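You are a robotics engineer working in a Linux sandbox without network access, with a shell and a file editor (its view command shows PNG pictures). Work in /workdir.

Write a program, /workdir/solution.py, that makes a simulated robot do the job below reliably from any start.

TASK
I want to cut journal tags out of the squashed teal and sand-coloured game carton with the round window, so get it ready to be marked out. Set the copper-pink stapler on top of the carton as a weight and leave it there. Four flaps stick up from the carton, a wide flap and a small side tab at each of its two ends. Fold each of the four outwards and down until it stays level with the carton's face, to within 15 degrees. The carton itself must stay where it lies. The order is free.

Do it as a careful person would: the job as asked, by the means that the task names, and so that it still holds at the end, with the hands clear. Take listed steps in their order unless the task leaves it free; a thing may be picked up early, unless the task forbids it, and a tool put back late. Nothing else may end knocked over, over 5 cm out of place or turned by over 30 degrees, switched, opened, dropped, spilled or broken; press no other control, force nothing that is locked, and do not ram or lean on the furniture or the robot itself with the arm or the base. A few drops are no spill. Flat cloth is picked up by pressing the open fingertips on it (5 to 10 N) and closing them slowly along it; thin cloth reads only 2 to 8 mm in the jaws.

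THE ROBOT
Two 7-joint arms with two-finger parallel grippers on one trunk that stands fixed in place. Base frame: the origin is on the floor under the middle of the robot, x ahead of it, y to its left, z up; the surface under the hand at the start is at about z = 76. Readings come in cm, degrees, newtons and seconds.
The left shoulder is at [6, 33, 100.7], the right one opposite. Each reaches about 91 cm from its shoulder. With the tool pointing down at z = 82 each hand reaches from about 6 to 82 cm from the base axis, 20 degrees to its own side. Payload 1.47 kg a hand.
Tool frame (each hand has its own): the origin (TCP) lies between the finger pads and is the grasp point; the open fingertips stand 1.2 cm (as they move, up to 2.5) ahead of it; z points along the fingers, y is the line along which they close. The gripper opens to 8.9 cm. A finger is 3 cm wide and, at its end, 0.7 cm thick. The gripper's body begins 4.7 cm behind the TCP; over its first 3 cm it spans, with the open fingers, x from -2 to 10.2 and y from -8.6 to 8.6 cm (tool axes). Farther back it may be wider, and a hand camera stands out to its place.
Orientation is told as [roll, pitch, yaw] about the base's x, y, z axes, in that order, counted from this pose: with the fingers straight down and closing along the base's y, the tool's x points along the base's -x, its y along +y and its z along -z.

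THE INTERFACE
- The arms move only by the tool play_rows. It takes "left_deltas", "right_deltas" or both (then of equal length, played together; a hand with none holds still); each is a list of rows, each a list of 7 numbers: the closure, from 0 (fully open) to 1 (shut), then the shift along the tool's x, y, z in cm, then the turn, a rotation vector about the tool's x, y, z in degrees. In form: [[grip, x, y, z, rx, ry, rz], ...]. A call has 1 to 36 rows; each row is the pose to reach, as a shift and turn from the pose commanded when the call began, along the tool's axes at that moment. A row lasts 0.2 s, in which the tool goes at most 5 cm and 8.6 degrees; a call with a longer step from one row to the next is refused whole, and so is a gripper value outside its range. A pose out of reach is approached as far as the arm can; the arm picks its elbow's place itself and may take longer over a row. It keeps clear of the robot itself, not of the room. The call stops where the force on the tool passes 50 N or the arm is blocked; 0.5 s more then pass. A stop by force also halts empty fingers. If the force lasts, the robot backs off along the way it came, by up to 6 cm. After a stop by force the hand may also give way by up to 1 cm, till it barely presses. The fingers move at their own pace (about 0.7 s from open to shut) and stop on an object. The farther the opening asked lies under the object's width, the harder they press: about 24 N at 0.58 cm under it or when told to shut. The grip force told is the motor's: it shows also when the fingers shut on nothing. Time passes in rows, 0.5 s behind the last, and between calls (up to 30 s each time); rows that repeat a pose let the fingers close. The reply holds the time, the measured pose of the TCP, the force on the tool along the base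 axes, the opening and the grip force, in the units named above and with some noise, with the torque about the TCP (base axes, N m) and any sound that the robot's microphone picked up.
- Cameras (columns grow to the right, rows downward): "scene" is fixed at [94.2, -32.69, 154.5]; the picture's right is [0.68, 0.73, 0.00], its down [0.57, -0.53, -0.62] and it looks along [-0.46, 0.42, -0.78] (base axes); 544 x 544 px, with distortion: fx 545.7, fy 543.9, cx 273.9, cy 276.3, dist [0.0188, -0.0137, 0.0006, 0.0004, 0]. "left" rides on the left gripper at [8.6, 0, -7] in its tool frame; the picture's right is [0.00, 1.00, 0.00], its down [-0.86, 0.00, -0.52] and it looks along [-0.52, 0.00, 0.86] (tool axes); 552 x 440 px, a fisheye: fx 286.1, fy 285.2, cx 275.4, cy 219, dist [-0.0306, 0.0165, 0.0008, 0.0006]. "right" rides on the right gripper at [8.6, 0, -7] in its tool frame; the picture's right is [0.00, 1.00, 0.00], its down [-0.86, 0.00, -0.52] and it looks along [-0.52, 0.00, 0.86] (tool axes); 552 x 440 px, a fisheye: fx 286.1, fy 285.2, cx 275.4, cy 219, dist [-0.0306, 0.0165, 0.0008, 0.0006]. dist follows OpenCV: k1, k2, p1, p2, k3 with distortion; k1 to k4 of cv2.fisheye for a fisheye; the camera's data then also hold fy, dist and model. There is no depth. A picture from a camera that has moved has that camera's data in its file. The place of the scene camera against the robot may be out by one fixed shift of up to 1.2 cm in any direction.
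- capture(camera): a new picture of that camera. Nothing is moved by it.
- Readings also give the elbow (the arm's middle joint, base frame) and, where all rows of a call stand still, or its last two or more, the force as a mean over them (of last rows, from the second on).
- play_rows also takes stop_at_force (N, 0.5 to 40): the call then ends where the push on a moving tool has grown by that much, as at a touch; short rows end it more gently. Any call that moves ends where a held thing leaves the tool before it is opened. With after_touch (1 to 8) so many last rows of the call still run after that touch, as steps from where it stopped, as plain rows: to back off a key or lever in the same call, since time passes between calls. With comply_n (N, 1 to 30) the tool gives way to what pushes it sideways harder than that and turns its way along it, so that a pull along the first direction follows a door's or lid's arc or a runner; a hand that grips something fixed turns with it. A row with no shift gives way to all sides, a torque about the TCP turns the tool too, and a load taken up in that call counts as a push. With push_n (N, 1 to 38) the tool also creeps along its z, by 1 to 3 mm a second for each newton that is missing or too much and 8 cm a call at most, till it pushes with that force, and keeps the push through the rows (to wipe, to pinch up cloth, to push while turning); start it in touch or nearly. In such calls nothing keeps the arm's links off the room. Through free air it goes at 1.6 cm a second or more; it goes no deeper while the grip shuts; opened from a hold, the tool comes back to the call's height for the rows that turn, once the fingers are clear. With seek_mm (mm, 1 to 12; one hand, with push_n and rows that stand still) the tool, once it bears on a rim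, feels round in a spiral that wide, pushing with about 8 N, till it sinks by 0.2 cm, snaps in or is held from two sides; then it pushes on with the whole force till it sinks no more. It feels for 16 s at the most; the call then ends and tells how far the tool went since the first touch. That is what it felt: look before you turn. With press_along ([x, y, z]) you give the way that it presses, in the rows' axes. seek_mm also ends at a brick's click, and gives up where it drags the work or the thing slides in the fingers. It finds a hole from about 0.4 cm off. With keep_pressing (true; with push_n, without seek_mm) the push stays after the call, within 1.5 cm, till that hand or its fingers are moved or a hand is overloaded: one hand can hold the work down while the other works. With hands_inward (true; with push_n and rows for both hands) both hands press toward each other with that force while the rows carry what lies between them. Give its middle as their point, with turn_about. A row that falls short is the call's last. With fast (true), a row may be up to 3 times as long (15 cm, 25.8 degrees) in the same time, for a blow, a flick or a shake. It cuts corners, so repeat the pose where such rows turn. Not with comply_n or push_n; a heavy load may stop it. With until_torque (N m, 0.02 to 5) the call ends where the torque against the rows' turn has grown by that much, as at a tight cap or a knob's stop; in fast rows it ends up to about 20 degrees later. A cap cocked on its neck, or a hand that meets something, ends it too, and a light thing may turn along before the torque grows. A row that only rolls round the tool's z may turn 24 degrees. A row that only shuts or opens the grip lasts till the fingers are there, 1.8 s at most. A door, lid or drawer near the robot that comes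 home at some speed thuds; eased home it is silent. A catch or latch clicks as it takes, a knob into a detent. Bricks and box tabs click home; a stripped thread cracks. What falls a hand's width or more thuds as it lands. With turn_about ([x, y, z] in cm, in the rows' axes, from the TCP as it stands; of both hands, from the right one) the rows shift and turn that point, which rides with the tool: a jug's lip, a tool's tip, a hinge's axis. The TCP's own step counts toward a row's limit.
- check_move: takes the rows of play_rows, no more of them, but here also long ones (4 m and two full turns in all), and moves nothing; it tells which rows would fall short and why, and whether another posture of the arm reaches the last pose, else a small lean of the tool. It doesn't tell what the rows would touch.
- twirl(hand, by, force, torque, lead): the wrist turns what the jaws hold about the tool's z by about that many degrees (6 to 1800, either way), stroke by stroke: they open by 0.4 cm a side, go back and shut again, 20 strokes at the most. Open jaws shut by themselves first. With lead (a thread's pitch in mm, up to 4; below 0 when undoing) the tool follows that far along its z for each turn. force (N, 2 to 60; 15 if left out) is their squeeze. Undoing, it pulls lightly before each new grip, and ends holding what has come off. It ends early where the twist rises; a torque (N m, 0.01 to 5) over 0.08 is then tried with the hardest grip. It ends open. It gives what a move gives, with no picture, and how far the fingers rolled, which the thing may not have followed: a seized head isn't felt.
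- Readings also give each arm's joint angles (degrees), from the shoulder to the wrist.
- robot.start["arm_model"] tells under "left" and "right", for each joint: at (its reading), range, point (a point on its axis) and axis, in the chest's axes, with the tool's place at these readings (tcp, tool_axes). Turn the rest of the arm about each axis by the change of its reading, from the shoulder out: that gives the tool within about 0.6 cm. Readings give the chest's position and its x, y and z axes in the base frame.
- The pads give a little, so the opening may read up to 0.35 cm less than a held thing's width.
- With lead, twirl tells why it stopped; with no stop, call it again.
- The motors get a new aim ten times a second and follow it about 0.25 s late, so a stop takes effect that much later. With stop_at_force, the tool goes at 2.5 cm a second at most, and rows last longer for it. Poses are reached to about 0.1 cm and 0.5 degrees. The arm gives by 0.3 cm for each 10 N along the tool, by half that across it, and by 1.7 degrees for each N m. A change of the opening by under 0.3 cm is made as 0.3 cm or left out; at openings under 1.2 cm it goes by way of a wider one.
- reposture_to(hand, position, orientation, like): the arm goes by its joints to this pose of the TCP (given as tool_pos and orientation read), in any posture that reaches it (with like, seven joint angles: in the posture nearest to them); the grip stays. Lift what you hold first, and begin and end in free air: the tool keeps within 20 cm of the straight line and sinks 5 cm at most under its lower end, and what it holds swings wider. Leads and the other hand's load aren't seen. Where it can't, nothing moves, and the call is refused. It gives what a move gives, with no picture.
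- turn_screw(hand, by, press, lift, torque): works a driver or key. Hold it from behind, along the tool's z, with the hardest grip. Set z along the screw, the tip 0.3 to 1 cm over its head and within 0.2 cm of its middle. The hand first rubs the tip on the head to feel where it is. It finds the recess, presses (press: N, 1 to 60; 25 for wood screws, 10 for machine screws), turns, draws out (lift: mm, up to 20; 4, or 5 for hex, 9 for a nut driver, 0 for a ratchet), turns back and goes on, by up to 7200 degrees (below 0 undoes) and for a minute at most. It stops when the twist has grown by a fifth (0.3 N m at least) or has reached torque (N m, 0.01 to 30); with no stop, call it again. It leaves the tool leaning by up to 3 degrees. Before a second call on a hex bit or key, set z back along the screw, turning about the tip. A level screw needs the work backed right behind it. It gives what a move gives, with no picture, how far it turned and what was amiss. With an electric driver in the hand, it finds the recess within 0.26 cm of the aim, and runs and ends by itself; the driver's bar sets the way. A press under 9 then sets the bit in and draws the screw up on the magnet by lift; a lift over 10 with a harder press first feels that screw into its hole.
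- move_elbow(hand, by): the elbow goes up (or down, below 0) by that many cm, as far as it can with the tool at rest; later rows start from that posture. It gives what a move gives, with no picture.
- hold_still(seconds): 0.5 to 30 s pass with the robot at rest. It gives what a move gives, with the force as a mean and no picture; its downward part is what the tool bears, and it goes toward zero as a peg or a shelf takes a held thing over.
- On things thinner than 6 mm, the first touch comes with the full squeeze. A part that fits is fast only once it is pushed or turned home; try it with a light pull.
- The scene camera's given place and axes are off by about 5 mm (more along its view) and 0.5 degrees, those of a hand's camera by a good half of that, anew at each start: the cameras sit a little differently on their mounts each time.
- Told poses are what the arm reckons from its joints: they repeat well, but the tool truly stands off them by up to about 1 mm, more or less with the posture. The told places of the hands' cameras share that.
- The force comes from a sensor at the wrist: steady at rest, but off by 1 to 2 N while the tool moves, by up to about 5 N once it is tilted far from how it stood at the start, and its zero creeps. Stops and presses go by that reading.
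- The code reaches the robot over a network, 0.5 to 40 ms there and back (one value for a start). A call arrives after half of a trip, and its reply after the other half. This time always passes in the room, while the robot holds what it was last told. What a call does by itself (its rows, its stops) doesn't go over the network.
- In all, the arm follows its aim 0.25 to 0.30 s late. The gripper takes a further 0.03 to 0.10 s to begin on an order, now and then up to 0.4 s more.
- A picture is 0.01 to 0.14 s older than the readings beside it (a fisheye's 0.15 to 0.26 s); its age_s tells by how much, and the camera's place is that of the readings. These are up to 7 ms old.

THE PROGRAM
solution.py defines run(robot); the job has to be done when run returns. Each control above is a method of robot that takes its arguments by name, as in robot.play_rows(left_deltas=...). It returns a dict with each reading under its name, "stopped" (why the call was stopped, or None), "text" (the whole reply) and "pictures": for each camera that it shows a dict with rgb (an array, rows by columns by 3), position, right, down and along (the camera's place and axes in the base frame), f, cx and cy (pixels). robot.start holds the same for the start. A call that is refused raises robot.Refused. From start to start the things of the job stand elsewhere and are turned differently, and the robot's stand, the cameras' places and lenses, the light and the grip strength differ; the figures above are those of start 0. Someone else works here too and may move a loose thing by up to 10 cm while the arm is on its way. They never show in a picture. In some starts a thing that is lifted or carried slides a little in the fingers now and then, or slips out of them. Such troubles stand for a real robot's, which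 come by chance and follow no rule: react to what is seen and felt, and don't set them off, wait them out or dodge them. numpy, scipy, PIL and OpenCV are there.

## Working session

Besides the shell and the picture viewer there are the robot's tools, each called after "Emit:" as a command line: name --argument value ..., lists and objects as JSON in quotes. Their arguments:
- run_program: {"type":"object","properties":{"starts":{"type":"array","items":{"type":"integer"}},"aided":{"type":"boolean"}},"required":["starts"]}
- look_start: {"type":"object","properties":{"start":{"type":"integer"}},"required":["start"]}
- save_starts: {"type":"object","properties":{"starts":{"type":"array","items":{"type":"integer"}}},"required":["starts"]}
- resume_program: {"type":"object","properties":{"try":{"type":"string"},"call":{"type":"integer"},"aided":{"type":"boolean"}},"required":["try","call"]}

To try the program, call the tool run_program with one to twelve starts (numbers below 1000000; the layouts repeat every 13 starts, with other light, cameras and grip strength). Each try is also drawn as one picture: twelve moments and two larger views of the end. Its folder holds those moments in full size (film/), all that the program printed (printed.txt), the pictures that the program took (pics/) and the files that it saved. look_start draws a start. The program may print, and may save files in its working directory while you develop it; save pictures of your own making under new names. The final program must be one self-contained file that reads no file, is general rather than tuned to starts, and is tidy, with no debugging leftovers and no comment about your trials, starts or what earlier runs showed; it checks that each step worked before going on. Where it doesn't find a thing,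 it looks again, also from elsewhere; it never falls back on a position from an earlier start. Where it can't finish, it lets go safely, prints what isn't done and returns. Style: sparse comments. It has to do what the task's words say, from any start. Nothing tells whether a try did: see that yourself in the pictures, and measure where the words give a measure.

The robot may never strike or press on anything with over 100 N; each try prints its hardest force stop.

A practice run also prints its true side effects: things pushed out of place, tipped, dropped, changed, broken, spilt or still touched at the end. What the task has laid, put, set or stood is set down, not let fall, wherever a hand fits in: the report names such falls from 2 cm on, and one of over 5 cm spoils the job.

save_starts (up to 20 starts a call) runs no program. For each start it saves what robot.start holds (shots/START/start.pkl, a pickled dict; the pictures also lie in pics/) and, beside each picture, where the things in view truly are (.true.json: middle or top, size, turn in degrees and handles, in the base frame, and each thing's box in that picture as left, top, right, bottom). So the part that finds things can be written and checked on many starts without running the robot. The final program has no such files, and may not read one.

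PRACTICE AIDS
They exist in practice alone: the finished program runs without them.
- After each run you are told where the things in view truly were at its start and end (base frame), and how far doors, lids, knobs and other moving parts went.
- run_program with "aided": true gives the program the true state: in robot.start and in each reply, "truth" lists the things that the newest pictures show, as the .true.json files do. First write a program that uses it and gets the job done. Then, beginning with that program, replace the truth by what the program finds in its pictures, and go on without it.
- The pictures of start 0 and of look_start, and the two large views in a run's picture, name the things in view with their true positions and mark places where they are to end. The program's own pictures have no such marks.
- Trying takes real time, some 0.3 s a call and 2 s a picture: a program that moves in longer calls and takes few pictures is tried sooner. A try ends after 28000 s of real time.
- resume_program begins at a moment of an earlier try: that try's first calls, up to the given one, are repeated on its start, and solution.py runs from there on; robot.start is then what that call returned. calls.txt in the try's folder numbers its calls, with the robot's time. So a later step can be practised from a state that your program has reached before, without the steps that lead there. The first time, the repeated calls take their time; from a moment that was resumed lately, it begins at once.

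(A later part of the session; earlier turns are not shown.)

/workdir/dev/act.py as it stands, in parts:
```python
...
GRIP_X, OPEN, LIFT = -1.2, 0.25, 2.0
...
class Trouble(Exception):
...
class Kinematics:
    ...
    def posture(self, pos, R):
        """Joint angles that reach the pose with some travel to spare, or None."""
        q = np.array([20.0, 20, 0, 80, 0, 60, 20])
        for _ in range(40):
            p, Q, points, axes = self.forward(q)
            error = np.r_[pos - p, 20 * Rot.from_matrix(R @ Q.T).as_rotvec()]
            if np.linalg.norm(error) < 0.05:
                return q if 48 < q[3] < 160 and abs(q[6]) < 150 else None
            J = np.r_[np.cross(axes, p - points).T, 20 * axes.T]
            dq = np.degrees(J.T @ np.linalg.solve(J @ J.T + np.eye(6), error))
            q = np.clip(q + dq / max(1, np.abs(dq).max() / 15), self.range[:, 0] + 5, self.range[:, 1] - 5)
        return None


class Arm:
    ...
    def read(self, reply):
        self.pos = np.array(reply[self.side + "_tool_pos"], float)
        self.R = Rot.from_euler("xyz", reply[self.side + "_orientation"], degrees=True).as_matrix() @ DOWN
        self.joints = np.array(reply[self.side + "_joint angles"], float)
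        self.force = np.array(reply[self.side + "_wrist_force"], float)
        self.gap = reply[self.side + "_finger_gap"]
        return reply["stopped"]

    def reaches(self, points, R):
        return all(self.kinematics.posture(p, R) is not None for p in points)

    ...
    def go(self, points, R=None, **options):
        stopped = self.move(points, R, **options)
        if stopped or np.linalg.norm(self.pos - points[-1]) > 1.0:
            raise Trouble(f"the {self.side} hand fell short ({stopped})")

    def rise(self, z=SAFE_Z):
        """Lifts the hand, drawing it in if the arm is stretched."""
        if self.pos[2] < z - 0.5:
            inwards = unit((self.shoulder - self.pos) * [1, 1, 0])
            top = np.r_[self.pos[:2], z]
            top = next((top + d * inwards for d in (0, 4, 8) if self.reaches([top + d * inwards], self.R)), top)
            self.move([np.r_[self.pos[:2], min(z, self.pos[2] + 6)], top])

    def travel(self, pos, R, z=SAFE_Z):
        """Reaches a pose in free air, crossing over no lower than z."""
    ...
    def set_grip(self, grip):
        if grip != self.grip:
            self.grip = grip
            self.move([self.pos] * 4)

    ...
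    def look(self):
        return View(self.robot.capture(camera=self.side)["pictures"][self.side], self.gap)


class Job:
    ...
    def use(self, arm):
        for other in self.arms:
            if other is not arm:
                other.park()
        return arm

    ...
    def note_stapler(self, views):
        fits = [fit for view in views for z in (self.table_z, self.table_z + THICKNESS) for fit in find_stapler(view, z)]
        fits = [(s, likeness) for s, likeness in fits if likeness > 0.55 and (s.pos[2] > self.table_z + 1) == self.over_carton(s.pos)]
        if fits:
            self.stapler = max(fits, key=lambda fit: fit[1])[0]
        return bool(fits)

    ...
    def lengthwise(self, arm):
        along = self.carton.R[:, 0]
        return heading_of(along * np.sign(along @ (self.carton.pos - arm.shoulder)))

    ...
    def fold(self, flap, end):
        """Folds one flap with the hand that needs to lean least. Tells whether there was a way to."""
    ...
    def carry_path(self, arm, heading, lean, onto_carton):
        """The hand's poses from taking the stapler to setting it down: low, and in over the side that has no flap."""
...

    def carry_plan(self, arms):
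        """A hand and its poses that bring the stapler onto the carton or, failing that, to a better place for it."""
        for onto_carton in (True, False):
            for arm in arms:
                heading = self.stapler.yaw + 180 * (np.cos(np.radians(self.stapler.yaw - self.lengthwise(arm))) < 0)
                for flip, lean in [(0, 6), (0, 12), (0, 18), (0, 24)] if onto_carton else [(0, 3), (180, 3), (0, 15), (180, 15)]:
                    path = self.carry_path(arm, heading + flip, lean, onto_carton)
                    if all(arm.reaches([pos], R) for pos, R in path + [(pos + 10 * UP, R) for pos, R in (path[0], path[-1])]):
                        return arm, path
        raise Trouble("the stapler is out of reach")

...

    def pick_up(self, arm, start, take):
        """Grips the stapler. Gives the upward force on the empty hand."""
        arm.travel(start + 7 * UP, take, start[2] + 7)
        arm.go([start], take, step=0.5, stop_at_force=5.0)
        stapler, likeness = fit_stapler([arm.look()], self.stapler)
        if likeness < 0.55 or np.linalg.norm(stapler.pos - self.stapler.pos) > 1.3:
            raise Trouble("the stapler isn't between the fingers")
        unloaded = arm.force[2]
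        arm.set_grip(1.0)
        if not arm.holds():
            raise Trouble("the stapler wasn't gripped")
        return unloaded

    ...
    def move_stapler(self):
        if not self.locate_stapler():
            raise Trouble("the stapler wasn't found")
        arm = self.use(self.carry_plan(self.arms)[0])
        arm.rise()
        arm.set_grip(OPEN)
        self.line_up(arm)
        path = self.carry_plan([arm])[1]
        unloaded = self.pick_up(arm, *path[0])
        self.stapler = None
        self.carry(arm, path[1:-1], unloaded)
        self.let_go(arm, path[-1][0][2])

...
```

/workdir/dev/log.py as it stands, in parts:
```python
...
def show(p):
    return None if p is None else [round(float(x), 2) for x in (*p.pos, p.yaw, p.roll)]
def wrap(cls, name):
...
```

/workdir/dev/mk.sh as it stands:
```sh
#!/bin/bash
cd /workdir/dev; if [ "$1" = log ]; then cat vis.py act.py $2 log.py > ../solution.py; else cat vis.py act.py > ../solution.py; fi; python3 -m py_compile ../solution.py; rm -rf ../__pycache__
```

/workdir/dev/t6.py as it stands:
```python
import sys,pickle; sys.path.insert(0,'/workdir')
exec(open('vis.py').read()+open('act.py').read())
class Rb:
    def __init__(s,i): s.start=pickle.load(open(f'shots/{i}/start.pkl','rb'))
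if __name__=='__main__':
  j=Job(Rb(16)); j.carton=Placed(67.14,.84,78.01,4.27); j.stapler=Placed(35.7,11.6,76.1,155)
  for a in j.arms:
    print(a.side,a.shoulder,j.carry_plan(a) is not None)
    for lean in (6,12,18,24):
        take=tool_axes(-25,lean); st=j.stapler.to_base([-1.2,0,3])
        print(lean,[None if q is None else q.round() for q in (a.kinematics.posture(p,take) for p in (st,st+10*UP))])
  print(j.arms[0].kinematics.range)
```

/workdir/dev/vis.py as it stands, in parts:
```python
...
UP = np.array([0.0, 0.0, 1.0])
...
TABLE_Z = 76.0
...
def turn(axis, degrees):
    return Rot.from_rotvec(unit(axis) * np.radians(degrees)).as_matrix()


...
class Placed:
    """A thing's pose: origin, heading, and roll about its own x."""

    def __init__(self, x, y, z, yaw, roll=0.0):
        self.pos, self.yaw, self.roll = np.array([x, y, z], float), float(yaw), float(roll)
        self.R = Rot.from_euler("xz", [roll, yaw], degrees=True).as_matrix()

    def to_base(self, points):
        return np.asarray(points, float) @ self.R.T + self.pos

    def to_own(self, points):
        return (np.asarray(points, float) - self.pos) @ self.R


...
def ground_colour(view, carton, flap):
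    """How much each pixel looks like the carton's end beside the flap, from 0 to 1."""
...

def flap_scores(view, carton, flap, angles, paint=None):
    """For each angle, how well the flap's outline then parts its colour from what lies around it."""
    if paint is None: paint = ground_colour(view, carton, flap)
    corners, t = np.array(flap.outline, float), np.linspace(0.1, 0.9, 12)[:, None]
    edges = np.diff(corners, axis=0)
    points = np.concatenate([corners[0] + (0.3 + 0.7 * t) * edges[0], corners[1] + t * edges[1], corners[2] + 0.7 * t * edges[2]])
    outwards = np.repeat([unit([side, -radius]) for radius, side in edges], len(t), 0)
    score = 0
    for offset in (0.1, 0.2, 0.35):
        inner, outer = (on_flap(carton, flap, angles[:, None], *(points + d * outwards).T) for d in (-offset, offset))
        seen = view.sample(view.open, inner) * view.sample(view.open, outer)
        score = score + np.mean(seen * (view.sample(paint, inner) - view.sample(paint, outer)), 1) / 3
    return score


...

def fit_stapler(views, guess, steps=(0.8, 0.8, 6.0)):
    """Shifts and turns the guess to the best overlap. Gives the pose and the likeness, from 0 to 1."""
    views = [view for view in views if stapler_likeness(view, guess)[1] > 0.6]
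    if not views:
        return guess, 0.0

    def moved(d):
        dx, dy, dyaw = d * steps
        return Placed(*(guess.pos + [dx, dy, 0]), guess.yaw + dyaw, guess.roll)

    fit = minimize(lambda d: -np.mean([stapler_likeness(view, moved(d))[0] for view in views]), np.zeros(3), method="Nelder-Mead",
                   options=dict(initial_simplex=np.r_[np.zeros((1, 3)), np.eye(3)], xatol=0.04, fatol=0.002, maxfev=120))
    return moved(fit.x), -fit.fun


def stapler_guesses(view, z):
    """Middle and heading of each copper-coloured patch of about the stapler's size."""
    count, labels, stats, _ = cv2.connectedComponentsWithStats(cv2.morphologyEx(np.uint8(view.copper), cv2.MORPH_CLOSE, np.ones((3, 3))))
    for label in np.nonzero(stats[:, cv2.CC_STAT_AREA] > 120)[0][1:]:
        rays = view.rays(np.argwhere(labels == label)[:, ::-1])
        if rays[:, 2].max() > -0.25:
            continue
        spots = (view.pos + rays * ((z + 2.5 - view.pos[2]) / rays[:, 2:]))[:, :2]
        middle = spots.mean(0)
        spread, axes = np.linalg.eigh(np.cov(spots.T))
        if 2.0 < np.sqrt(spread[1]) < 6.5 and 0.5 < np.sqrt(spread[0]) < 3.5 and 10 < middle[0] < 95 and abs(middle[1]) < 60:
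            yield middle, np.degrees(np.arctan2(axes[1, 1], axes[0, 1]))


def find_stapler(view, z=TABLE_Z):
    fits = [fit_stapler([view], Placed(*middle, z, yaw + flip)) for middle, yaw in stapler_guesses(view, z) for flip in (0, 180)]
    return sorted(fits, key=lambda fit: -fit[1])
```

Emit:
run_program --starts '[38]' --aided true

```text
start 38: the program ran to its end; ended at 40 s after 28 calls; force stops 0; side effects: none; picture: runs/013_start38/film.png
truly, at the start (base frame, cm): rose-gold stapler middle [24.9, -6.7, 77.4], turned -114.0 degrees; flattened game carton middle [67.4, -1.2, 77.0], turned -90.0 degrees; barcode flap of the game carton middle [55.4, 0.4, 80.7], turned to 70.0 degrees (shut -5.0, open 150.0); blue side tab of the game carton middle [57.7, -8.4, 78.6], turned to 70.0 degrees (shut -5.0, open 150.0); top flap of the game carton middle [78.1, 2.1, 81.4], turned to 70.0 degrees (shut -5.0, open 150.0); sand side tab of the game carton middle [78.6, -6.6, 78.6], turned to 70.0 degrees (shut -5.0, open 150.0); cap of the glue pen middle [63.5, -31.9, 87.1], turned -116.0 degrees; stapler arm middle [24.6, -7.4, 80.7], turned to -0.0 degrees (shut 0.0, open 7.0); cream hang card with a checked header middle [57.7, -20.5, 76.2], turned -85.0 degrees; staple magazine middle [24.9, -6.7, 78.6], turned to -0.0 degrees (shut 0.0, open 4.0); glue pen middle [63.6, -31.8, 81.8], turned -116.0 degrees; blank manila tag middle [56.0, 20.0, 76.0], turned -84.0 degrees; plain white card middle [60.3, -19.3, 76.0], turned -97.0 degrees; long white offcut middle [57.4, 8.6, 76.0], turned -89.0 degrees; windmill postage stamp middle [65.3, -17.3, 76.3], turned -86.0 degrees; aged tan card middle [63.9, -31.5, 76.1], turned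 -135.0 degrees
truly, at the end (base frame, cm): rose-gold stapler middle [24.9, -6.7, 77.4], turned -114.0 degrees; flattened game carton middle [67.4, -1.2, 77.0], turned -90.0 degrees; barcode flap of the game carton middle [55.4, 0.4, 80.7], turned to 70.0 degrees (shut -5.0, open 150.0); blue side tab of the game carton middle [57.7, -8.4, 78.6], turned to 70.0 degrees (shut -5.0, open 150.0); top flap of the game carton middle [78.1, 2.1, 81.4], turned to 70.0 degrees (shut -5.0, open 150.0); sand side tab of the game carton middle [78.6, -6.6, 78.6], turned to 70.0 degrees (shut -5.0, open 150.0); blank manila tag middle [56.0, 20.0, 76.0], turned -84.0 degrees; cap of the glue pen middle [63.5, -31.9, 87.1], turned -116.0 degrees; stapler arm middle [24.6, -7.4, 80.7], turned to -0.0 degrees (shut 0.0, open 7.0); cream hang card with a checked header middle [57.7, -20.5, 76.2], turned -85.0 degrees; staple magazine middle [24.9, -6.7, 78.6], turned to -0.0 degrees (shut 0.0, open 4.0); glue pen middle [63.6, -31.8, 81.8], turned -116.0 degrees; plain white card middle [60.3, -19.3, 76.0], turned -97.0 degrees; long white offcut middle [57.4, 8.6, 76.0], turned -89.0 degrees; windmill postage stamp middle [65.3, -17.3, 76.3], turned -86.0 degrees; aged tan card middle [63.9, -31.5, 76.1], turned -135.0 degrees
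truly, parts that move: barcode flap of the game carton turns from -5 (shut) to 150 (open) degrees: 70 at the start, 70 to 70 on the way, 70 at the end; blue side tab of the game carton turns from -5 (shut) to 150 (open) degrees: 70 at the start, 70 to 70 on the way, 70 at the end; top flap of the game carton turns from -5 (shut) to 150 (open) degrees: 70 at the start, 70 to 70 on the way, 70 at the end; sand side tab of the game carton turns from -5 (shut) to 150 (open) degrees: 70 at the start, 70 to 70 on the way, 70 at the end; stapler arm turns from 0 (shut) to 7 (open) degrees: -0 at the start, -0 to -0 on the way, -0 at the end; staple magazine turns from 0 (shut) to 4 (open) degrees: -0 at the start, -0 to -0 on the way, -0 at the end
-65 3 36 None [ 0. -0.  0.] 0.4 [ 14.1 -20.2 -10.6 162.6  -1.8  35.6 -59.8] [0.  0.  0.2]
-65 3 32 None [ 0.  0. -0.] 0.3 [ 12.7 -29.9  -9.5 169.7  -3.   38.6 -58.1] [ 0.3 -0.1  0. ]
-65 3 28 None [-0.   0.1 -0. ] 0.3 [ 11.3 -43.1  -7.7 177.   -4.2  44.4 -56.3] [-0.2  0.1  0.5]
-65 3 24 None [-0.  -0.1  0. ] 0.4 [ 35.8 -71.4 -45.4 181.1 -43.9  67.8 -28.9] [0.3 0.3 0.4]
-65 3 20 None [ 1.2 -0.   0.2] 0.2 [  54.7 -115.6  -65.5  181.4  -64.5  112.2   -8.5] [0.  0.3 0.1]
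0 6 36 None [-0.  0.  0.] 0.1 [ 76.4 -72.4 -73.9 159.6 -74.1  75.7  57.7] [0.1 0.4 0. ]
0 6 32 None [0.1 0.  0. ] 0.5 [ 68.5 -75.8 -69.3 167.1 -72.3  77.5  57.1] [0.2 0.1 0.4]
0 6 28 None [-0.  0. -0.] 0.1 [ 58.9 -81.8 -64.3 174.7 -68.6  80.6  54.6] [0.2 0.2 0.5]
0 6 24 None [-0.  -0.1  0.1] 0.4 [  56.3 -105.9  -64.7  181.2  -69.5  102.    56.5] [0.3 0.4 0.4]
0 6 20 None [ 3.5 -0.1  0.1] 0.4 [  60.1 -115.8  -66.9  181.2  -72.1  112.3   59.4] [ 0.3 -0.1 -0.1]
60 6 36 None [-0.   0.   0.1] 0.4 [ 82.8 -69.  -73.4 156.2 -71.4  80.1 120.4] [-0.1  0.3  0.1]
60 6 32 None [ 0.1 -0.1 -0.1] 0.1 [ 76.1 -71.7 -68.9 163.5 -70.1  81.4 121.4] [-0.3 -0.1  0.2]
60 6 28 None [-0.1  0.1 -0. ] 0.1 [ 67.4 -77.2 -63.  171.4 -66.9  84.1 120.4] [ 0.1  0.1 -0.1]
60 6 24 None [0. 0. 0.] 0.1 [ 59.5 -85.1 -56.5 178.5 -61.8  88.7 118.5] [0.2 0.3 0.2]
60 6 20 None [ 0.9 -0.1  0.1] 0.1 [  70.1 -115.6  -61.7  181.2  -66.3  119.   128.9] [0.  0.3 0.3]
0 15 36 None [-0.  0. -0.] 0.2 [ 74.8 -95.4 -76.3 166.5 -91.1  91.1  60.6] [-0.1  0.1  0. ]
0 15 32 None [0. 0. 0.] 0.4 [ 65.9 -96.9 -73.5 173.7 -87.   91.2  58.4] [0.2 0.5 0.1]
0 15 28 None [ 0.5 -0.   0. ] 0.2 [  57.1 -108.1  -72.8  181.2  -85.5   99.5   55.4] [-0.2 -0.1  0. ]
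0 15 24 None [ 4.4 -0.   0.1] 0.1 [  59.4 -115.3  -74.7  181.3  -87.8  107.    55.9] [0.  0.7 0.3]
0 15 20 None [ 8.2 -0.1  0.2] 0.2 [  59.5 -115.4  -74.   181.4  -87.2  107.2   56.1] [-0.1  0.6  0.2]
```

```bash
cd /workdir/dev; cp vis.py vis_v2.py; python3 - <<'E'
import re
v=open('vis.py').read(); a=open('act.py').read()
def sub(s,old,new):
    assert s.count(old)==1,(old,s.count(old)); return s.replace(old,new)
v=sub(v,'''    """A thing's pose: origin, heading, and roll about its own x."""

    def __init__(self, x, y, z, yaw, roll=0.0):
        self.pos, self.yaw, self.roll = np.array([x, y, z], float), float(yaw), float(roll)
        self.R = Rot.from_euler("xz", [roll, yaw], degrees=True).as_matrix()
''','''    """The origin and heading of a thing that lies level."""

    def __init__(self, x, y, z, yaw):
        self.pos, self.yaw = np.array([x, y, z], float), float(yaw)
        self.R = turn(UP, yaw)
''')
v=sub(v,'def flap_scores(view, carton, flap, angles, paint=None):','def flap_scores(view, carton, flap, angles):')
v=sub(v,'    if paint is None: paint = ground_colour(view, carton, flap)\n','    paint = ground_colour(view, carton, flap)\n')
v=sub(v,'def fit_stapler(views, guess, steps=(0.8, 0.8, 6.0)):','def fit_stapler(views, guess):')
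v=sub(v,'''        dx, dy, dyaw = d * steps
        return Placed(*(guess.pos + [dx, dy, 0]), guess.yaw + dyaw, guess.roll)
''','''        return Placed(*(guess.pos + [0.8 * d[0], 0.8 * d[1], 0]), guess.yaw + 6 * d[2])
''')
v=sub(v,'''def find_stapler(view, z=TABLE_Z):
    fits = [fit_stapler([view], Placed(*middle, z, yaw + flip)) for middle, yaw in stapler_guesses(view, z) for flip in (0, 180)]
    return sorted(fits, key=lambda fit: -fit[1])''','''def stapler_fits(view, z):
    return [fit_stapler([view], Placed(*middle, z, yaw + flip)) for middle, yaw in stapler_guesses(view, z) for flip in (0, 180)]''')
v=sub(v,'    count, labels, stats, _ =','    _, labels, stats, _ =')
a=sub(a,'for fit in find_stapler(view, z)]','for fit in stapler_fits(view, z)]')
a=sub(a,'48 < q[3] < 160','48 < q[3] < 171')
old=a[a.index('    def carry_plan('):a.index('    def pick_up(')]
new='''    def carry_plan(self, preferred=None):
        """A hand and its poses that bring the stapler onto the carton or, failing that, to a better place for it."""
        options = [(arm, onto_carton) for onto_carton in (True, False) for arm in self.arms]
        for arm, onto_carton in sorted(options, key=lambda option: option[0] is not preferred):
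            heading = self.stapler.yaw + 180 * (np.cos(np.radians(self.stapler.yaw - self.lengthwise(arm))) < 0)
            for flip, lean in [(0, 6), (0, 12), (0, 18), (0, 24)] if onto_carton else [(0, 3), (180, 3), (0, 15), (180, 15)]:
                path = self.carry_path(arm, heading + flip, lean, onto_carton)
                if all(arm.reaches([pos], R) for pos, R in path + [(pos + 10 * UP, R) for pos, R in (path[0], path[-1])]):
                    return arm, path
        raise Trouble("the stapler is out of reach")

    def line_up(self):
        """Hovers over the stapler till two pictures agree on where it lies. Gives the plan for carrying it."""
        arm, path = self.carry_plan()
        for _ in range(4):
            start, take = path[0]
            self.use(arm).rise(start[2] + 13)
            arm.set_grip(OPEN)
            aside = next((s for s in (7, -7) if arm.reaches([start + 13 * UP + s * take[:, 1]], take)), 0)
            arm.travel(start + 13 * UP + aside * take[:, 1], take, start[2] + 13)
            views = [arm.look()]
            arm.go([start + 10 * UP], take)
            views.append(arm.look())
            before, hovering = self.stapler, arm
            if not (self.note_stapler(views[1:]) or self.note_stapler(views[:1])):
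                break
            fits = [fit_stapler(views, Placed(*self.stapler.pos, self.stapler.yaw + flip)) for flip in (0, 180)]
            self.stapler, likeness = max(fits, key=lambda fit: fit[1])
            arm, path = self.carry_plan(arm)
            if arm is hovering and likeness > 0.7 and np.linalg.norm(self.stapler.pos - before.pos) < 2.5:
                return arm, path
        raise Trouble("the stapler couldn't be made out from close by")

'''
a=sub(a,old,new)
a=sub(a,'''        arm = self.use(self.carry_plan(self.arms)[0])
        arm.rise()
        arm.set_grip(OPEN)
        self.line_up(arm)
        path = self.carry_plan([arm])[1]
''','''        arm, path = self.line_up()
''')
open('vis.py','w').write(v); open('act.py','w').write(a)
l=open('log.py').read().replace('(*p.pos, p.yaw, p.roll)','(*p.pos, p.yaw)'); open('log.py','w').write(l)
E
cat > t11.py <<'E'
from t6 import *
import collections,time,sys
from multiprocessing import Pool
def work(c):
    cx,cy=c
    j=Job(Rb(16)); rng=np.random.default_rng(int(cx*10+cy*7))
    j.carton=Placed(cx,cy,77.9,4.3); j.face_z=77.9; C=collections.Counter(); t=time.time(); out=[]
    for i in range(150):
        j.stapler=Placed(rng.uniform(15,cx-20),rng.uniform(-22,35),76,rng.uniform(0,360)); s0=j.stapler
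        try:
            a,p=j.carry_plan(); k=(a.side,'direct' if p[-1][0][2]>80.3 else 'stage')
            if k[1]=='stage':
                yaw=j.stapler.yaw; j.stapler=Placed(*(p[-1][0][:2]-j.stapler.R[:2,0]*GRIP_X),76,yaw); a,p=j.carry_plan(); k+=(a.side,bool(p[-1][0][2]>80.3))
                if not k[-1]: out.append(('loop',s0.pos.round(),round(s0.yaw)))
        except Trouble: k='none'; out.append((s0.pos.round(),round(s0.yaw)))
        C[k]+=1
    return c,C,out,round(time.time()-t)
with Pool(4) as P:
    for r in P.map(work,[(72.2,1.2),(67.2,1.2),(67.2,-3.8),(67.2,6.2)]): print(r)
E
nproc; OMP_NUM_THREADS=1 timeout 550 python3 t11.py
```

```text
2
((72.2, 1.2), Counter({('left', 'direct'): 110, ('left', 'stage', 'left', True): 22, ('right', 'stage', 'left', True): 16, 'none': 2}), [(array([26., 34., 76.]), 347), (array([31., 34., 76.]), 170)], 11)
((67.2, 1.2), Counter({('left', 'direct'): 114, ('right', 'direct'): 26, ('right', 'stage', 'left', True): 7, ('left', 'stage', 'left', True): 3}), [], 8)
((67.2, -3.8), Counter({('left', 'direct'): 114, ('right', 'direct'): 26, ('left', 'stage', 'left', True): 7, ('right', 'stage', 'left', True): 3}), [], 8)
((67.2, 6.2), Counter({('left', 'direct'): 114, ('right', 'stage', 'left', True): 19, ('left', 'stage', 'left', True): 9, ('right', 'direct'): 8}), [], 8)
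```

```bash
cd /workdir/dev; ./mk.sh log
cat > sumr.py <<'E'
import sys,glob,re
for d in sorted(glob.glob('runs/'+sys.argv[1])):
    L=open(d+'/log.txt').read().strip().split('\n'); P=open(d+'/printed.txt').read().strip().replace('\n',' | ')
    print(d[5:],'folds',sum(' fold[' in l for l in L),L[-1][:7],L[-1][L[-1].find(' A['):][:24],L[-1][L[-1].find('| T'):],P[:300])
E
```

```text
(no output)
```

Emit:
run_program --starts '[30,53,54,55,56,57,58,59,60,61,62,63]' --aided true

```text
start 30: the program ran to its end; ended at 144 s after 90 calls; force stops 0; side effects: none; picture: runs/014_start30/film.png
truly, at the start (base frame, cm): rose-gold stapler middle [40.2, 21.8, 77.4], turned -65.0 degrees; flattened game carton middle [67.4, 3.8, 77.0], turned -90.0 degrees; barcode flap of the game carton middle [55.4, 5.4, 80.7], turned to 70.0 degrees (shut -5.0, open 150.0); blue side tab of the game carton middle [57.7, -3.4, 78.6], turned to 70.0 degrees (shut -5.0, open 150.0); top flap of the game carton middle [78.1, 7.1, 81.4], turned to 70.0 degrees (shut -5.0, open 150.0); sand side tab of the game carton middle [78.6, -1.6, 78.6], turned to 70.0 degrees (shut -5.0, open 150.0); stapler arm middle [40.6, 21.1, 80.7], turned to -0.0 degrees (shut 0.0, open 7.0); staple magazine middle [40.3, 21.8, 78.6], turned to -0.0 degrees (shut 0.0, open 4.0); cap of the glue pen middle [63.5, -26.9, 87.1], turned -116.0 degrees; cream hang card with a checked header middle [57.7, -15.5, 76.2], turned -85.0 degrees; blank manila tag middle [56.0, 25.0, 76.0], turned -84.0 degrees; plain white card middle [60.3, -14.3, 76.0], turned -97.0 degrees; glue pen middle [63.6, -26.8, 81.8], turned -116.0 degrees; long white offcut middle [57.4, 13.6, 76.0],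 turned -89.0 degrees; windmill postage stamp middle [65.3, -12.3, 76.3], turned -86.0 degrees; aged tan card middle [63.9, -26.5, 76.1], turned -135.0 degrees
truly, at the end (base frame, cm): rose-gold stapler middle [68.1, 3.8, 79.3], turned 5.0 degrees; flattened game carton middle [67.4, 3.7, 77.0], turned -90.0 degrees; barcode flap of the game carton middle [53.7, 5.1, 77.6], turned to 8.4 degrees (shut -5.0, open 150.0); blue side tab of the game carton middle [56.7, -3.3, 77.3], turned to 7.9 degrees (shut -5.0, open 150.0); top flap of the game carton middle [80.8, 7.3, 78.3], turned to 1.6 degrees (shut -5.0, open 150.0); sand side tab of the game carton middle [79.5, -0.8, 77.2], turned to 0.3 degrees (shut -5.0, open 150.0); cap of the glue pen middle [63.5, -26.9, 87.1], turned -116.0 degrees; strip of white gauze middle [49.5, -58.0, 76.1], its own corners [[47.3, -51.0, 76.1], [48.1, -65.5, 76.0], [51.7, -65.3, 76.0], [50.7, -50.6, 76.2]], 96% lying open; blank manila tag middle [56.0, 25.0, 76.0], turned -84.0 degrees; glue pen middle [63.6, -26.8, 81.8], turned -116.0 degrees; brown kraft card middle [61.0, -33.9, 76.0], turned -56.0 degrees; aged tan card middle [63.9, -26.5, 76.1], turned -135.0 degrees; pale yellow card middle [67.2, -42.8, 76.0], turned -96.0 degrees; cream hang card with a checked header middle [57.7, -15.5, 76.2], turned -85.0 degrees; strip of tape backing middle [66.2, -27.7, 76.2], its own corners [[65.3, -26.5, 76.3], [66.3, -29.2, 76.2], [67.1, -29.0, 76.2], [65.9, -26.2, 76.3]], 100% lying open; long white offcut middle [57.4, 13.6, 76.0], turned -89.0 degrees
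truly, parts that move: barcode flap of the game carton turns from -5 (shut) to 150 (open) degrees: 70 at the start, 8.4 to 70 on the way, 8.4 at the end; blue side tab of the game carton turns from -5 (shut) to 150 (open) degrees: 70 at the start, 7.9 to 70 on the way, 7.9 at the end; top flap of the game carton turns from -5 (shut) to 150 (open) degrees: 70 at the start, 1.6 to 70 on the way, 1.6 at the end; sand side tab of the game carton turns from -5 (shut) to 150 (open) degrees: 70 at the start, 0.3 to 70 on the way, 0.3 at the end; stapler arm turns from 0 (shut) to 7 (open) degrees: -0 at the start, -0 to -0 on the way, -0 at the end; staple magazine turns from 0 (shut) to 4 (open) degrees: -0 at the start, -0 to -0 on the way, -0 at the end

start 53: the program ran to its end; ended at 156 s after 94 calls; force stops 0; side effects: none; picture: runs/014_start53/film.png
truly, at the start (base frame, cm): rose-gold stapler middle [47.0, -5.4, 77.4], turned 171.0 degrees; flattened game carton middle [72.4, -1.2, 77.0], turned -90.0 degrees; barcode flap of the game carton middle [60.4, 0.4, 80.7], turned to 70.0 degrees (shut -5.0, open 150.0); blue side tab of the game carton middle [62.7, -8.4, 78.6], turned to 70.0 degrees (shut -5.0, open 150.0); top flap of the game carton middle [83.1, 2.1, 81.4], turned to 70.0 degrees (shut -5.0, open 150.0); sand side tab of the game carton middle [83.6, -6.6, 78.6], turned to 70.0 degrees (shut -5.0, open 150.0); stapler arm middle [46.2, -5.2, 80.7], turned to -0.0 degrees (shut 0.0, open 7.0); staple magazine middle [46.9, -5.4, 78.6], turned to -0.0 degrees (shut 0.0, open 4.0); long white offcut middle [62.4, 8.6, 76.0], turned -89.0 degrees; blank manila tag middle [61.0, 20.0, 76.0], turned -84.0 degrees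; cap of the glue pen middle [68.5, -31.9, 87.1], turned -116.0 degrees; cream hang card with a checked header middle [62.7, -20.5, 76.2], turned -85.0 degrees; plain white card middle [65.3, -19.3, 76.0], turned -97.0 degrees; glue pen middle [68.6, -31.8, 81.8], turned -116.0 degrees; blank ivory tag middle [75.0, 21.0, 76.0], turned -98.0 degrees; windmill postage stamp middle [70.3, -17.3, 76.3], turned -86.0 degrees
truly, at the end (base frame, cm): rose-gold stapler middle [72.9, -0.9, 79.3], turned -177.0 degrees; flattened game carton middle [72.3, -1.3, 77.0], turned -92.0 degrees; barcode flap of the game carton middle [58.7, 0.5, 77.6], turned to 7.5 degrees (shut -5.0, open 150.0); blue side tab of the game carton middle [61.4, -8.0, 77.3], turned to 6.1 degrees (shut -5.0, open 150.0); top flap of the game carton middle [85.8, 1.8, 78.3], turned to 1.1 degrees (shut -5.0, open 150.0); sand side tab of the game carton middle [84.3, -6.3, 77.4], turned to 6.3 degrees (shut -5.0, open 150.0); cap of the glue pen middle [68.5, -31.9, 87.1], turned -116.0 degrees; glue pen middle [68.6, -31.8, 81.8], turned -116.0 degrees; brown kraft card middle [66.0, -38.9, 76.0], turned -56.0 degrees; strip of white gauze middle [54.5, -63.0, 76.1], its own corners [[52.3, -56.0, 76.1], [53.1, -70.5, 76.0], [56.7, -70.3, 76.0], [55.7, -55.6, 76.2]], 96% lying open; blank manila tag middle [61.0, 20.0, 76.0], turned -84.0 degrees; cream hang card with a checked header middle [62.7, -20.5, 76.2], turned -85.0 degrees; aged tan card middle [68.9, -31.5, 76.1], turned -135.0 degrees; plain white card middle [65.3, -19.3, 76.0], turned -97.0 degrees; strip of tape backing middle [71.2, -32.7, 76.2], its own corners [[70.3, -31.5, 76.3], [71.3, -34.2, 76.2], [72.1, -34.0, 76.2],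 [70.9, -31.2, 76.3]], 100% lying open
truly, parts that move: barcode flap of the game carton turns from -5 (shut) to 150 (open) degrees: 70 at the start, 7.5 to 70 on the way, 7.5 at the end; blue side tab of the game carton turns from -5 (shut) to 150 (open) degrees: 70 at the start, 6.1 to 70 on the way, 6.1 at the end; top flap of the game carton turns from -5 (shut) to 150 (open) degrees: 70 at the start, 1.1 to 70 on the way, 1.1 at the end; sand side tab of the game carton turns from -5 (shut) to 150 (open) degrees: 70 at the start, 6.3 to 70 on the way, 6.3 at the end; stapler arm turns from 0 (shut) to 7 (open) degrees: -0 at the start, -0 to -0 on the way, -0 at the end; staple magazine turns from 0 (shut) to 4 (open) degrees: -0 at the start, -0 to -0 on the way, -0 at the end

start 54: the program ran to its end; ended at 176 s after 103 calls; force stops 0; side effects: none; picture: runs/014_start54/film.png
truly, at the start (base frame, cm): rose-gold stapler middle [25.6, 10.8, 77.4], turned 61.0 degrees; flattened game carton middle [67.4, -6.2, 77.0], turned -90.0 degrees; barcode flap of the game carton middle [55.4, -4.6, 80.7], turned to 70.0 degrees (shut -5.0, open 150.0); blue side tab of the game carton middle [57.7, -13.4, 78.6], turned to 70.0 degrees (shut -5.0, open 150.0); top flap of the game carton middle [78.1, -2.9, 81.4], turned to 70.0 degrees (shut -5.0, open 150.0); sand side tab of the game carton middle [78.6, -11.6, 78.6], turned to 70.0 degrees (shut -5.0, open 150.0); blank manila tag middle [56.0, 15.0, 76.0], turned -84.0 degrees; stapler arm middle [26.0, 11.5, 80.7], turned to -0.0 degrees (shut 0.0, open 7.0); long white offcut middle [57.4, 3.6, 76.0], turned -89.0 degrees; staple magazine middle [25.6, 10.9, 78.6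], turned to -0.0 degrees (shut 0.0, open 4.0); cap of the glue pen middle [63.5, -36.9, 87.1], turned -116.0 degrees; blank ivory tag middle [70.0, 16.0, 76.0], turned -98.0 degrees; cream hang card with a checked header middle [57.7, -25.5, 76.2], turned -85.0 degrees; plain white card middle [60.3, -24.3, 76.0], turned -97.0 degrees; glue pen middle [63.6, -36.8, 81.8], turned -116.0 degrees; blank sage tag middle [71.0, 24.0, 76.0], turned -86.0 degrees
truly, at the end (base frame, cm): rose-gold stapler middle [68.3, -6.0, 79.3], turned 4.0 degrees; flattened game carton middle [67.5, -6.2, 77.0], turned -90.0 degrees; barcode flap of the game carton middle [53.9, -4.8, 77.6], turned to 7.3 degrees (shut -5.0, open 150.0); blue side tab of the game carton middle [56.7, -13.2, 77.3], turned to 7.9 degrees (shut -5.0, open 150.0); top flap of the game carton middle [80.9, -2.8, 78.3], turned to 1.0 degrees (shut -5.0, open 150.0); sand side tab of the game carton middle [79.6, -11.0, 77.3], turned to 2.7 degrees (shut -5.0, open 150.0); cap of the glue pen middle [63.5, -36.9, 87.1], turned -116.0 degrees; glue pen middle [63.6, -36.8, 81.8], turned -116.0 degrees; cream hang card with a checked header middle [57.7, -25.5, 76.2], turned -85.0 degrees; brown kraft card middle [61.0, -43.9, 76.0], turned -56.0 degrees; aged tan card middle [63.9, -36.5, 76.1], turned -135.0 degrees; plain white card middle [60.3, -24.3, 76.0], turned -97.0 degrees; strip of tape backing middle [66.2, -37.7, 76.2], its own corners [[65.3, -36.5, 76.3], [66.3, -39.2, 76.2], [67.1, -39.0, 76.2], [65.9, -36.2, 76.3]], 100% lying open; blank manila tag middle [56.0, 15.0, 76.0], turned -84.0 degrees; strip of white gauze middle [49.5, -68.0, 76.1], its own corners [[47.3, -61.0, 76.1], [48.1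, -75.5, 76.0], [51.7, -75.3, 76.0], [50.7, -60.6, 76.2]], 96% lying open; thin torn strip middle [69.2, -34.9, 76.0], its own corners [[67.9, -33.0, 76.0], [69.6, -37.3, 76.0], [69.9, -37.3, 76.0], [69.6, -34.7, 76.0]], 100% lying open
truly, parts that move: barcode flap of the game carton turns from -5 (shut) to 150 (open) degrees: 70 at the start, 7.3 to 70 on the way, 7.3 at the end; blue side tab of the game carton turns from -5 (shut) to 150 (open) degrees: 70 at the start, 7.9 to 70 on the way, 7.9 at the end; top flap of the game carton turns from -5 (shut) to 150 (open) degrees: 70 at the start, 1 to 70 on the way, 1 at the end; sand side tab of the game carton turns from -5 (shut) to 150 (open) degrees: 70 at the start, 2.7 to 70 on the way, 2.7 at the end; stapler arm turns from 0 (shut) to 7 (open) degrees: -0 at the start, -0 to -0 on the way, -0 at the end; staple magazine turns from 0 (shut) to 4 (open) degrees: -0 at the start, -0 to -0 on the way, -0 at the end

start 55: the program ran to its end; ended at 137 s after 87 calls; force stops 0; side effects: none; picture: runs/014_start55/film.png
truly, at the start (base frame, cm): rose-gold stapler middle [35.7, 11.5, 77.4], turned 155.0 degrees; flattened game carton middle [67.4, -1.2, 77.0], turned -90.0 degrees; barcode flap of the game carton middle [55.4, 0.4, 80.7], turned to 70.0 degrees (shut -5.0, open 150.0); blue side tab of the game carton middle [57.7, -8.4, 78.6], turned to 70.0 degrees (shut -5.0, open 150.0); top flap of the game carton middle [78.1, 2.1, 81.4], turned to 70.0 degrees (shut -5.0, open 150.0); sand side tab of the game carton middle [78.6, -6.6, 78.6], turned to 70.0 degrees (shut -5.0, open 150.0); stapler arm middle [34.9, 11.9, 80.7], turned to -0.0 degrees (shut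 0.0, open 7.0); staple magazine middle [35.6, 11.6, 78.6], turned to -0.0 degrees (shut 0.0, open 4.0); blank manila tag middle [56.0, 20.0, 76.0], turned -84.0 degrees; long white offcut middle [57.4, 8.6, 76.0], turned -89.0 degrees; cap of the glue pen middle [63.5, -31.9, 87.1], turned -116.0 degrees; blank ivory tag middle [70.0, 21.0, 76.0], turned -98.0 degrees; cream hang card with a checked header middle [57.7, -20.5, 76.2], turned -85.0 degrees; glue pen middle [63.6, -31.8, 81.8], turned -116.0 degrees; plain white card middle [60.3, -19.3, 76.0], turned -97.0 degrees; blank sage tag middle [71.0, 29.0, 76.0], turned -86.0 degrees
truly, at the end (base frame, cm): rose-gold stapler middle [68.2, -0.8, 79.3], turned -176.0 degrees; flattened game carton middle [67.5, -1.2, 77.0], turned -90.0 degrees; barcode flap of the game carton middle [53.8, 0.2, 77.6], turned to 7.6 degrees (shut -5.0, open 150.0); blue side tab of the game carton middle [56.7, -8.1, 77.2], turned to 3.5 degrees (shut -5.0, open 150.0); top flap of the game carton middle [80.9, 2.2, 78.3], turned to 1.4 degrees (shut -5.0, open 150.0); sand side tab of the game carton middle [79.6, -6.0, 77.3], turned to 5.8 degrees (shut -5.0, open 150.0); cap of the glue pen middle [63.5, -31.9, 87.1], turned -116.0 degrees; glue pen middle [63.6, -31.8, 81.8], turned -116.0 degrees; brown kraft card middle [61.0, -38.9, 76.0], turned -56.0 degrees; strip of white gauze middle [49.5, -63.0, 76.1], its own corners [[47.3, -56.0, 76.1], [48.1, -70.5, 76.0], [51.7, -70.3, 76.0], [50.7, -55.6, 76.2]], 96% lying open; blank manila tag middle [56.0, 20.0, 76.0], turned -84.0 degrees; cream hang card with a checked header middle [57.7, -20.5, 76.2], turned -85.0 degrees; aged tan card middle [63.9, -31.5, 76.1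], turned -135.0 degrees; strip of tape backing middle [66.2, -32.7, 76.2], its own corners [[65.3, -31.5, 76.3], [66.3, -34.2, 76.2], [67.1, -34.0, 76.2], [65.9, -31.2, 76.3]], 100% lying open; plain white card middle [60.3, -19.3, 76.0], turned -97.0 degrees; pale yellow card middle [67.2, -47.8, 76.0], turned -96.0 degrees
truly, parts that move: barcode flap of the game carton turns from -5 (shut) to 150 (open) degrees: 70 at the start, 7.6 to 70 on the way, 7.6 at the end; blue side tab of the game carton turns from -5 (shut) to 150 (open) degrees: 70 at the start, 3.5 to 70 on the way, 3.5 at the end; top flap of the game carton turns from -5 (shut) to 150 (open) degrees: 70 at the start, 1.4 to 70 on the way, 1.4 at the end; sand side tab of the game carton turns from -5 (shut) to 150 (open) degrees: 70 at the start, 5.8 to 70 on the way, 5.8 at the end; stapler arm turns from 0 (shut) to 7 (open) degrees: -0 at the start, -0 to -0 on the way, -0 at the end; staple magazine turns from 0 (shut) to 4 (open) degrees: -0 at the start, -0 to -0 on the way, -0 at the end

start 56: the program ran to its end; ended at 134 s after 81 calls; force stops 0; side effects: none; picture: runs/014_start56/film.png
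truly, at the start (base frame, cm): rose-gold stapler middle [40.2, 21.8, 77.4], turned -65.0 degrees; flattened game carton middle [67.4, 3.8, 77.0], turned -90.0 degrees; barcode flap of the game carton middle [55.4, 5.4, 80.7], turned to 70.0 degrees (shut -5.0, open 150.0); blue side tab of the game carton middle [57.7, -3.4, 78.6], turned to 70.0 degrees (shut -5.0, open 150.0); top flap of the game carton middle [78.1, 7.1, 81.4], turned to 70.0 degrees (shut -5.0, open 150.0); sand side tab of the game carton middle [78.6, -1.6, 78.6], turned to 70.0 degrees (shut -5.0, open 150.0); stapler arm middle [40.6, 21.1, 80.7], turned to -0.0 degrees (shut 0.0, open 7.0); staple magazine middle [40.3, 21.8, 78.6], turned to -0.0 degrees (shut 0.0, open 4.0); cream hang card with a checked header middle [57.7, -15.5, 76.2], turned -85.0 degrees; cap of the glue pen middle [63.5, -26.9, 87.1], turned -116.0 degrees; plain white card middle [60.3, -14.3, 76.0], turned -97.0 degrees; glue pen middle [63.6, -26.8, 81.8], turned -116.0 degrees; windmill postage stamp middle [65.3, -12.3, 76.3], turned -86.0 degrees; blank manila tag middle [56.0, 25.0, 76.0], turned -84.0 degrees; plum-headed sticker card sealed in its sleeve middle [67.4, -12.3, 76.1], turned -132.0 degrees; long white offcut middle [57.4, 13.6, 76.0], turned -89.0 degrees
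truly, at the end (base frame, cm): rose-gold stapler middle [68.1, 4.1, 79.3], turned 4.0 degrees; flattened game carton middle [67.5, 3.8, 77.0], turned -90.0 degrees; barcode flap of the game carton middle [53.8, 5.3, 77.6], turned to 7.5 degrees (shut -5.0, open 150.0); blue side tab of the game carton middle [56.7, -3.1, 77.3], turned to 6.2 degrees (shut -5.0, open 150.0); top flap of the game carton middle [80.9, 7.1, 78.2], turned to 0.3 degrees (shut -5.0, open 150.0); sand side tab of the game carton middle [79.6, -1.0, 77.3], turned to 3.3 degrees (shut -5.0, open 150.0); cap of the glue pen middle [63.5, -26.9, 87.1], turned -116.0 degrees; strip of white gauze middle [49.5, -58.0, 76.1], its own corners [[47.3, -51.0, 76.1], [48.1, -65.5, 76.0], [51.7, -65.3, 76.0], [50.7, -50.6, 76.2]], 96% lying open; blank manila tag middle [56.0, 25.0, 76.0], turned -84.0 degrees; glue pen middle [63.6, -26.8, 81.8], turned -116.0 degrees; brown kraft card middle [61.0, -33.9, 76.0], turned -56.0 degrees; aged tan card middle [63.9, -26.5, 76.1], turned -135.0 degrees; pale yellow card middle [67.2, -42.8, 76.0], turned -96.0 degrees; cream hang card with a checked header middle [57.7, -15.5, 76.2], turned -85.0 degrees; strip of tape backing middle [66.2, -27.7, 76.2], its own corners [[65.3, -26.5, 76.3], [66.3, -29.2, 76.2], [67.1, -29.0, 76.2], [65.9, -26.2, 76.3]], 100% lying open; long white offcut middle [57.4, 13.6, 76.0], turned -89.0 degrees
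truly, parts that move: barcode flap of the game carton turns from -5 (shut) to 150 (open) degrees: 70 at the start, 7.5 to 70 on the way, 7.5 at the end; blue side tab of the game carton turns from -5 (shut) to 150 (open) degrees: 70 at the start, 6.2 to 70 on the way, 6.2 at the end; top flap of the game carton turns from -5 (shut) to 150 (open) degrees: 70 at the start, 0.3 to 70 on the way, 0.3 at the end; sand side tab of the game carton turns from -5 (shut) to 150 (open) degrees: 70 at the start, 3.3 to 70 on the way, 3.3 at the end; stapler arm turns from 0 (shut) to 7 (open) degrees: -0 at the start, -0 to -0 on the way, -0 at the end; staple magazine turns from 0 (shut) to 4 (open) degrees: -0 at the start, -0 to -0 on the way, -0 at the end

start 57: the program ran to its end; ended at 153 s after 90 calls; force stops 0; side effects: none; picture: runs/014_start57/film.png
truly, at the start (base frame, cm): rose-gold stapler middle [38.1, 0.4, 77.4], turned 26.0 degrees; flattened game carton middle [67.4, -1.2, 77.0], turned -90.0 degrees; barcode flap of the game carton middle [55.4, 0.4, 80.7], turned to 70.0 degrees (shut -5.0, open 150.0); blue side tab of the game carton middle [57.7, -8.4, 78.6], turned to 70.0 degrees (shut -5.0, open 150.0); top flap of the game carton middle [78.1, 2.1, 81.4], turned to 70.0 degrees (shut -5.0, open 150.0); sand side tab of the game carton middle [78.6, -6.6, 78.6], turned to 70.0 degrees (shut -5.0, open 150.0); cap of the glue pen middle [63.5, -31.9, 87.1], turned -116.0 degrees; cream hang card with a checked header middle [57.7, -20.5, 76.2], turned -85.0 degrees; glue pen middle [63.6, -31.8, 81.8], turned -116.0 degrees; plain white card middle [60.3, -19.3, 76.0], turned -97.0 degrees; windmill postage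 stamp middle [65.3, -17.3, 76.3], turned -86.0 degrees; aged tan card middle [63.9, -31.5, 76.1], turned -135.0 degrees; plum-headed sticker card sealed in its sleeve middle [67.4, -17.3, 76.1], turned -132.0 degrees; stapler arm middle [38.8, 0.7, 80.7], turned to -0.0 degrees (shut 0.0, open 7.0); strip of tape backing middle [66.2, -32.7, 76.2], its own corners [[65.3, -31.5, 76.3], [66.3, -34.2, 76.2], [67.1, -34.0, 76.2], [65.9, -31.2, 76.3]], 100% lying open; staple magazine middle [38.1, 0.4, 78.6], turned to -0.0 degrees (shut 0.0, open 4.0)
truly, at the end (base frame, cm): rose-gold stapler middle [67.9, -1.2, 79.3], turned 4.0 degrees; flattened game carton middle [67.5, -1.2, 77.0], turned -91.0 degrees; barcode flap of the game carton middle [53.8, 0.3, 77.6], turned to 7.2 degrees (shut -5.0, open 150.0); blue side tab of the game carton middle [56.6, -8.1, 77.3], turned to 7.4 degrees (shut -5.0, open 150.0); top flap of the game carton middle [80.9, 2.1, 78.3], turned to 1.5 degrees (shut -5.0, open 150.0); sand side tab of the game carton middle [79.6, -6.0, 77.3], turned to 3.5 degrees (shut -5.0, open 150.0); cap of the glue pen middle [63.5, -31.9, 87.1], turned -116.0 degrees; glue pen middle [63.6, -31.8, 81.8], turned -116.0 degrees; brown kraft card middle [61.0, -38.9, 76.0], turned -56.0 degrees; blank manila tag middle [56.0, 20.0, 76.0], turned -84.0 degrees; strip of white gauze middle [49.5, -63.0, 76.1], its own corners [[47.3, -56.0, 76.1], [48.1, -70.5, 76.0], [51.7, -70.3, 76.0], [50.7, -55.6, 76.2]], 96% lying open; cream hang card with a checked header middle [57.7, -20.5, 76.2], turned -85.0 degrees; aged tan card middle [63.9, -31.5, 76.1], turned -135.0 degrees; strip of tape backing middle [66.2, -32.7, 76.2], its own corners [[65.3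, -31.5, 76.3], [66.3, -34.2, 76.2], [67.1, -34.0, 76.2], [65.9, -31.2, 76.3]], 100% lying open; plain white card middle [60.3, -19.3, 76.0], turned -97.0 degrees; pale yellow card middle [67.2, -47.8, 76.0], turned -96.0 degrees
truly, parts that move: barcode flap of the game carton turns from -5 (shut) to 150 (open) degrees: 70 at the start, 7.2 to 70 on the way, 7.2 at the end; blue side tab of the game carton turns from -5 (shut) to 150 (open) degrees: 70 at the start, 7.4 to 70 on the way, 7.4 at the end; top flap of the game carton turns from -5 (shut) to 150 (open) degrees: 70 at the start, 1.5 to 70 on the way, 1.5 at the end; sand side tab of the game carton turns from -5 (shut) to 150 (open) degrees: 70 at the start, 3.5 to 70 on the way, 3.5 at the end; stapler arm turns from 0 (shut) to 7 (open) degrees: -0 at the start, -0 to -0 on the way, -0 at the end; staple magazine turns from 0 (shut) to 4 (open) degrees: -0 at the start, -0 to -0 on the way, -0 at the end

start 58: the program ran to its end; ended at 159 s after 96 calls; force stops 0; side effects: none; picture: runs/014_start58/film.png
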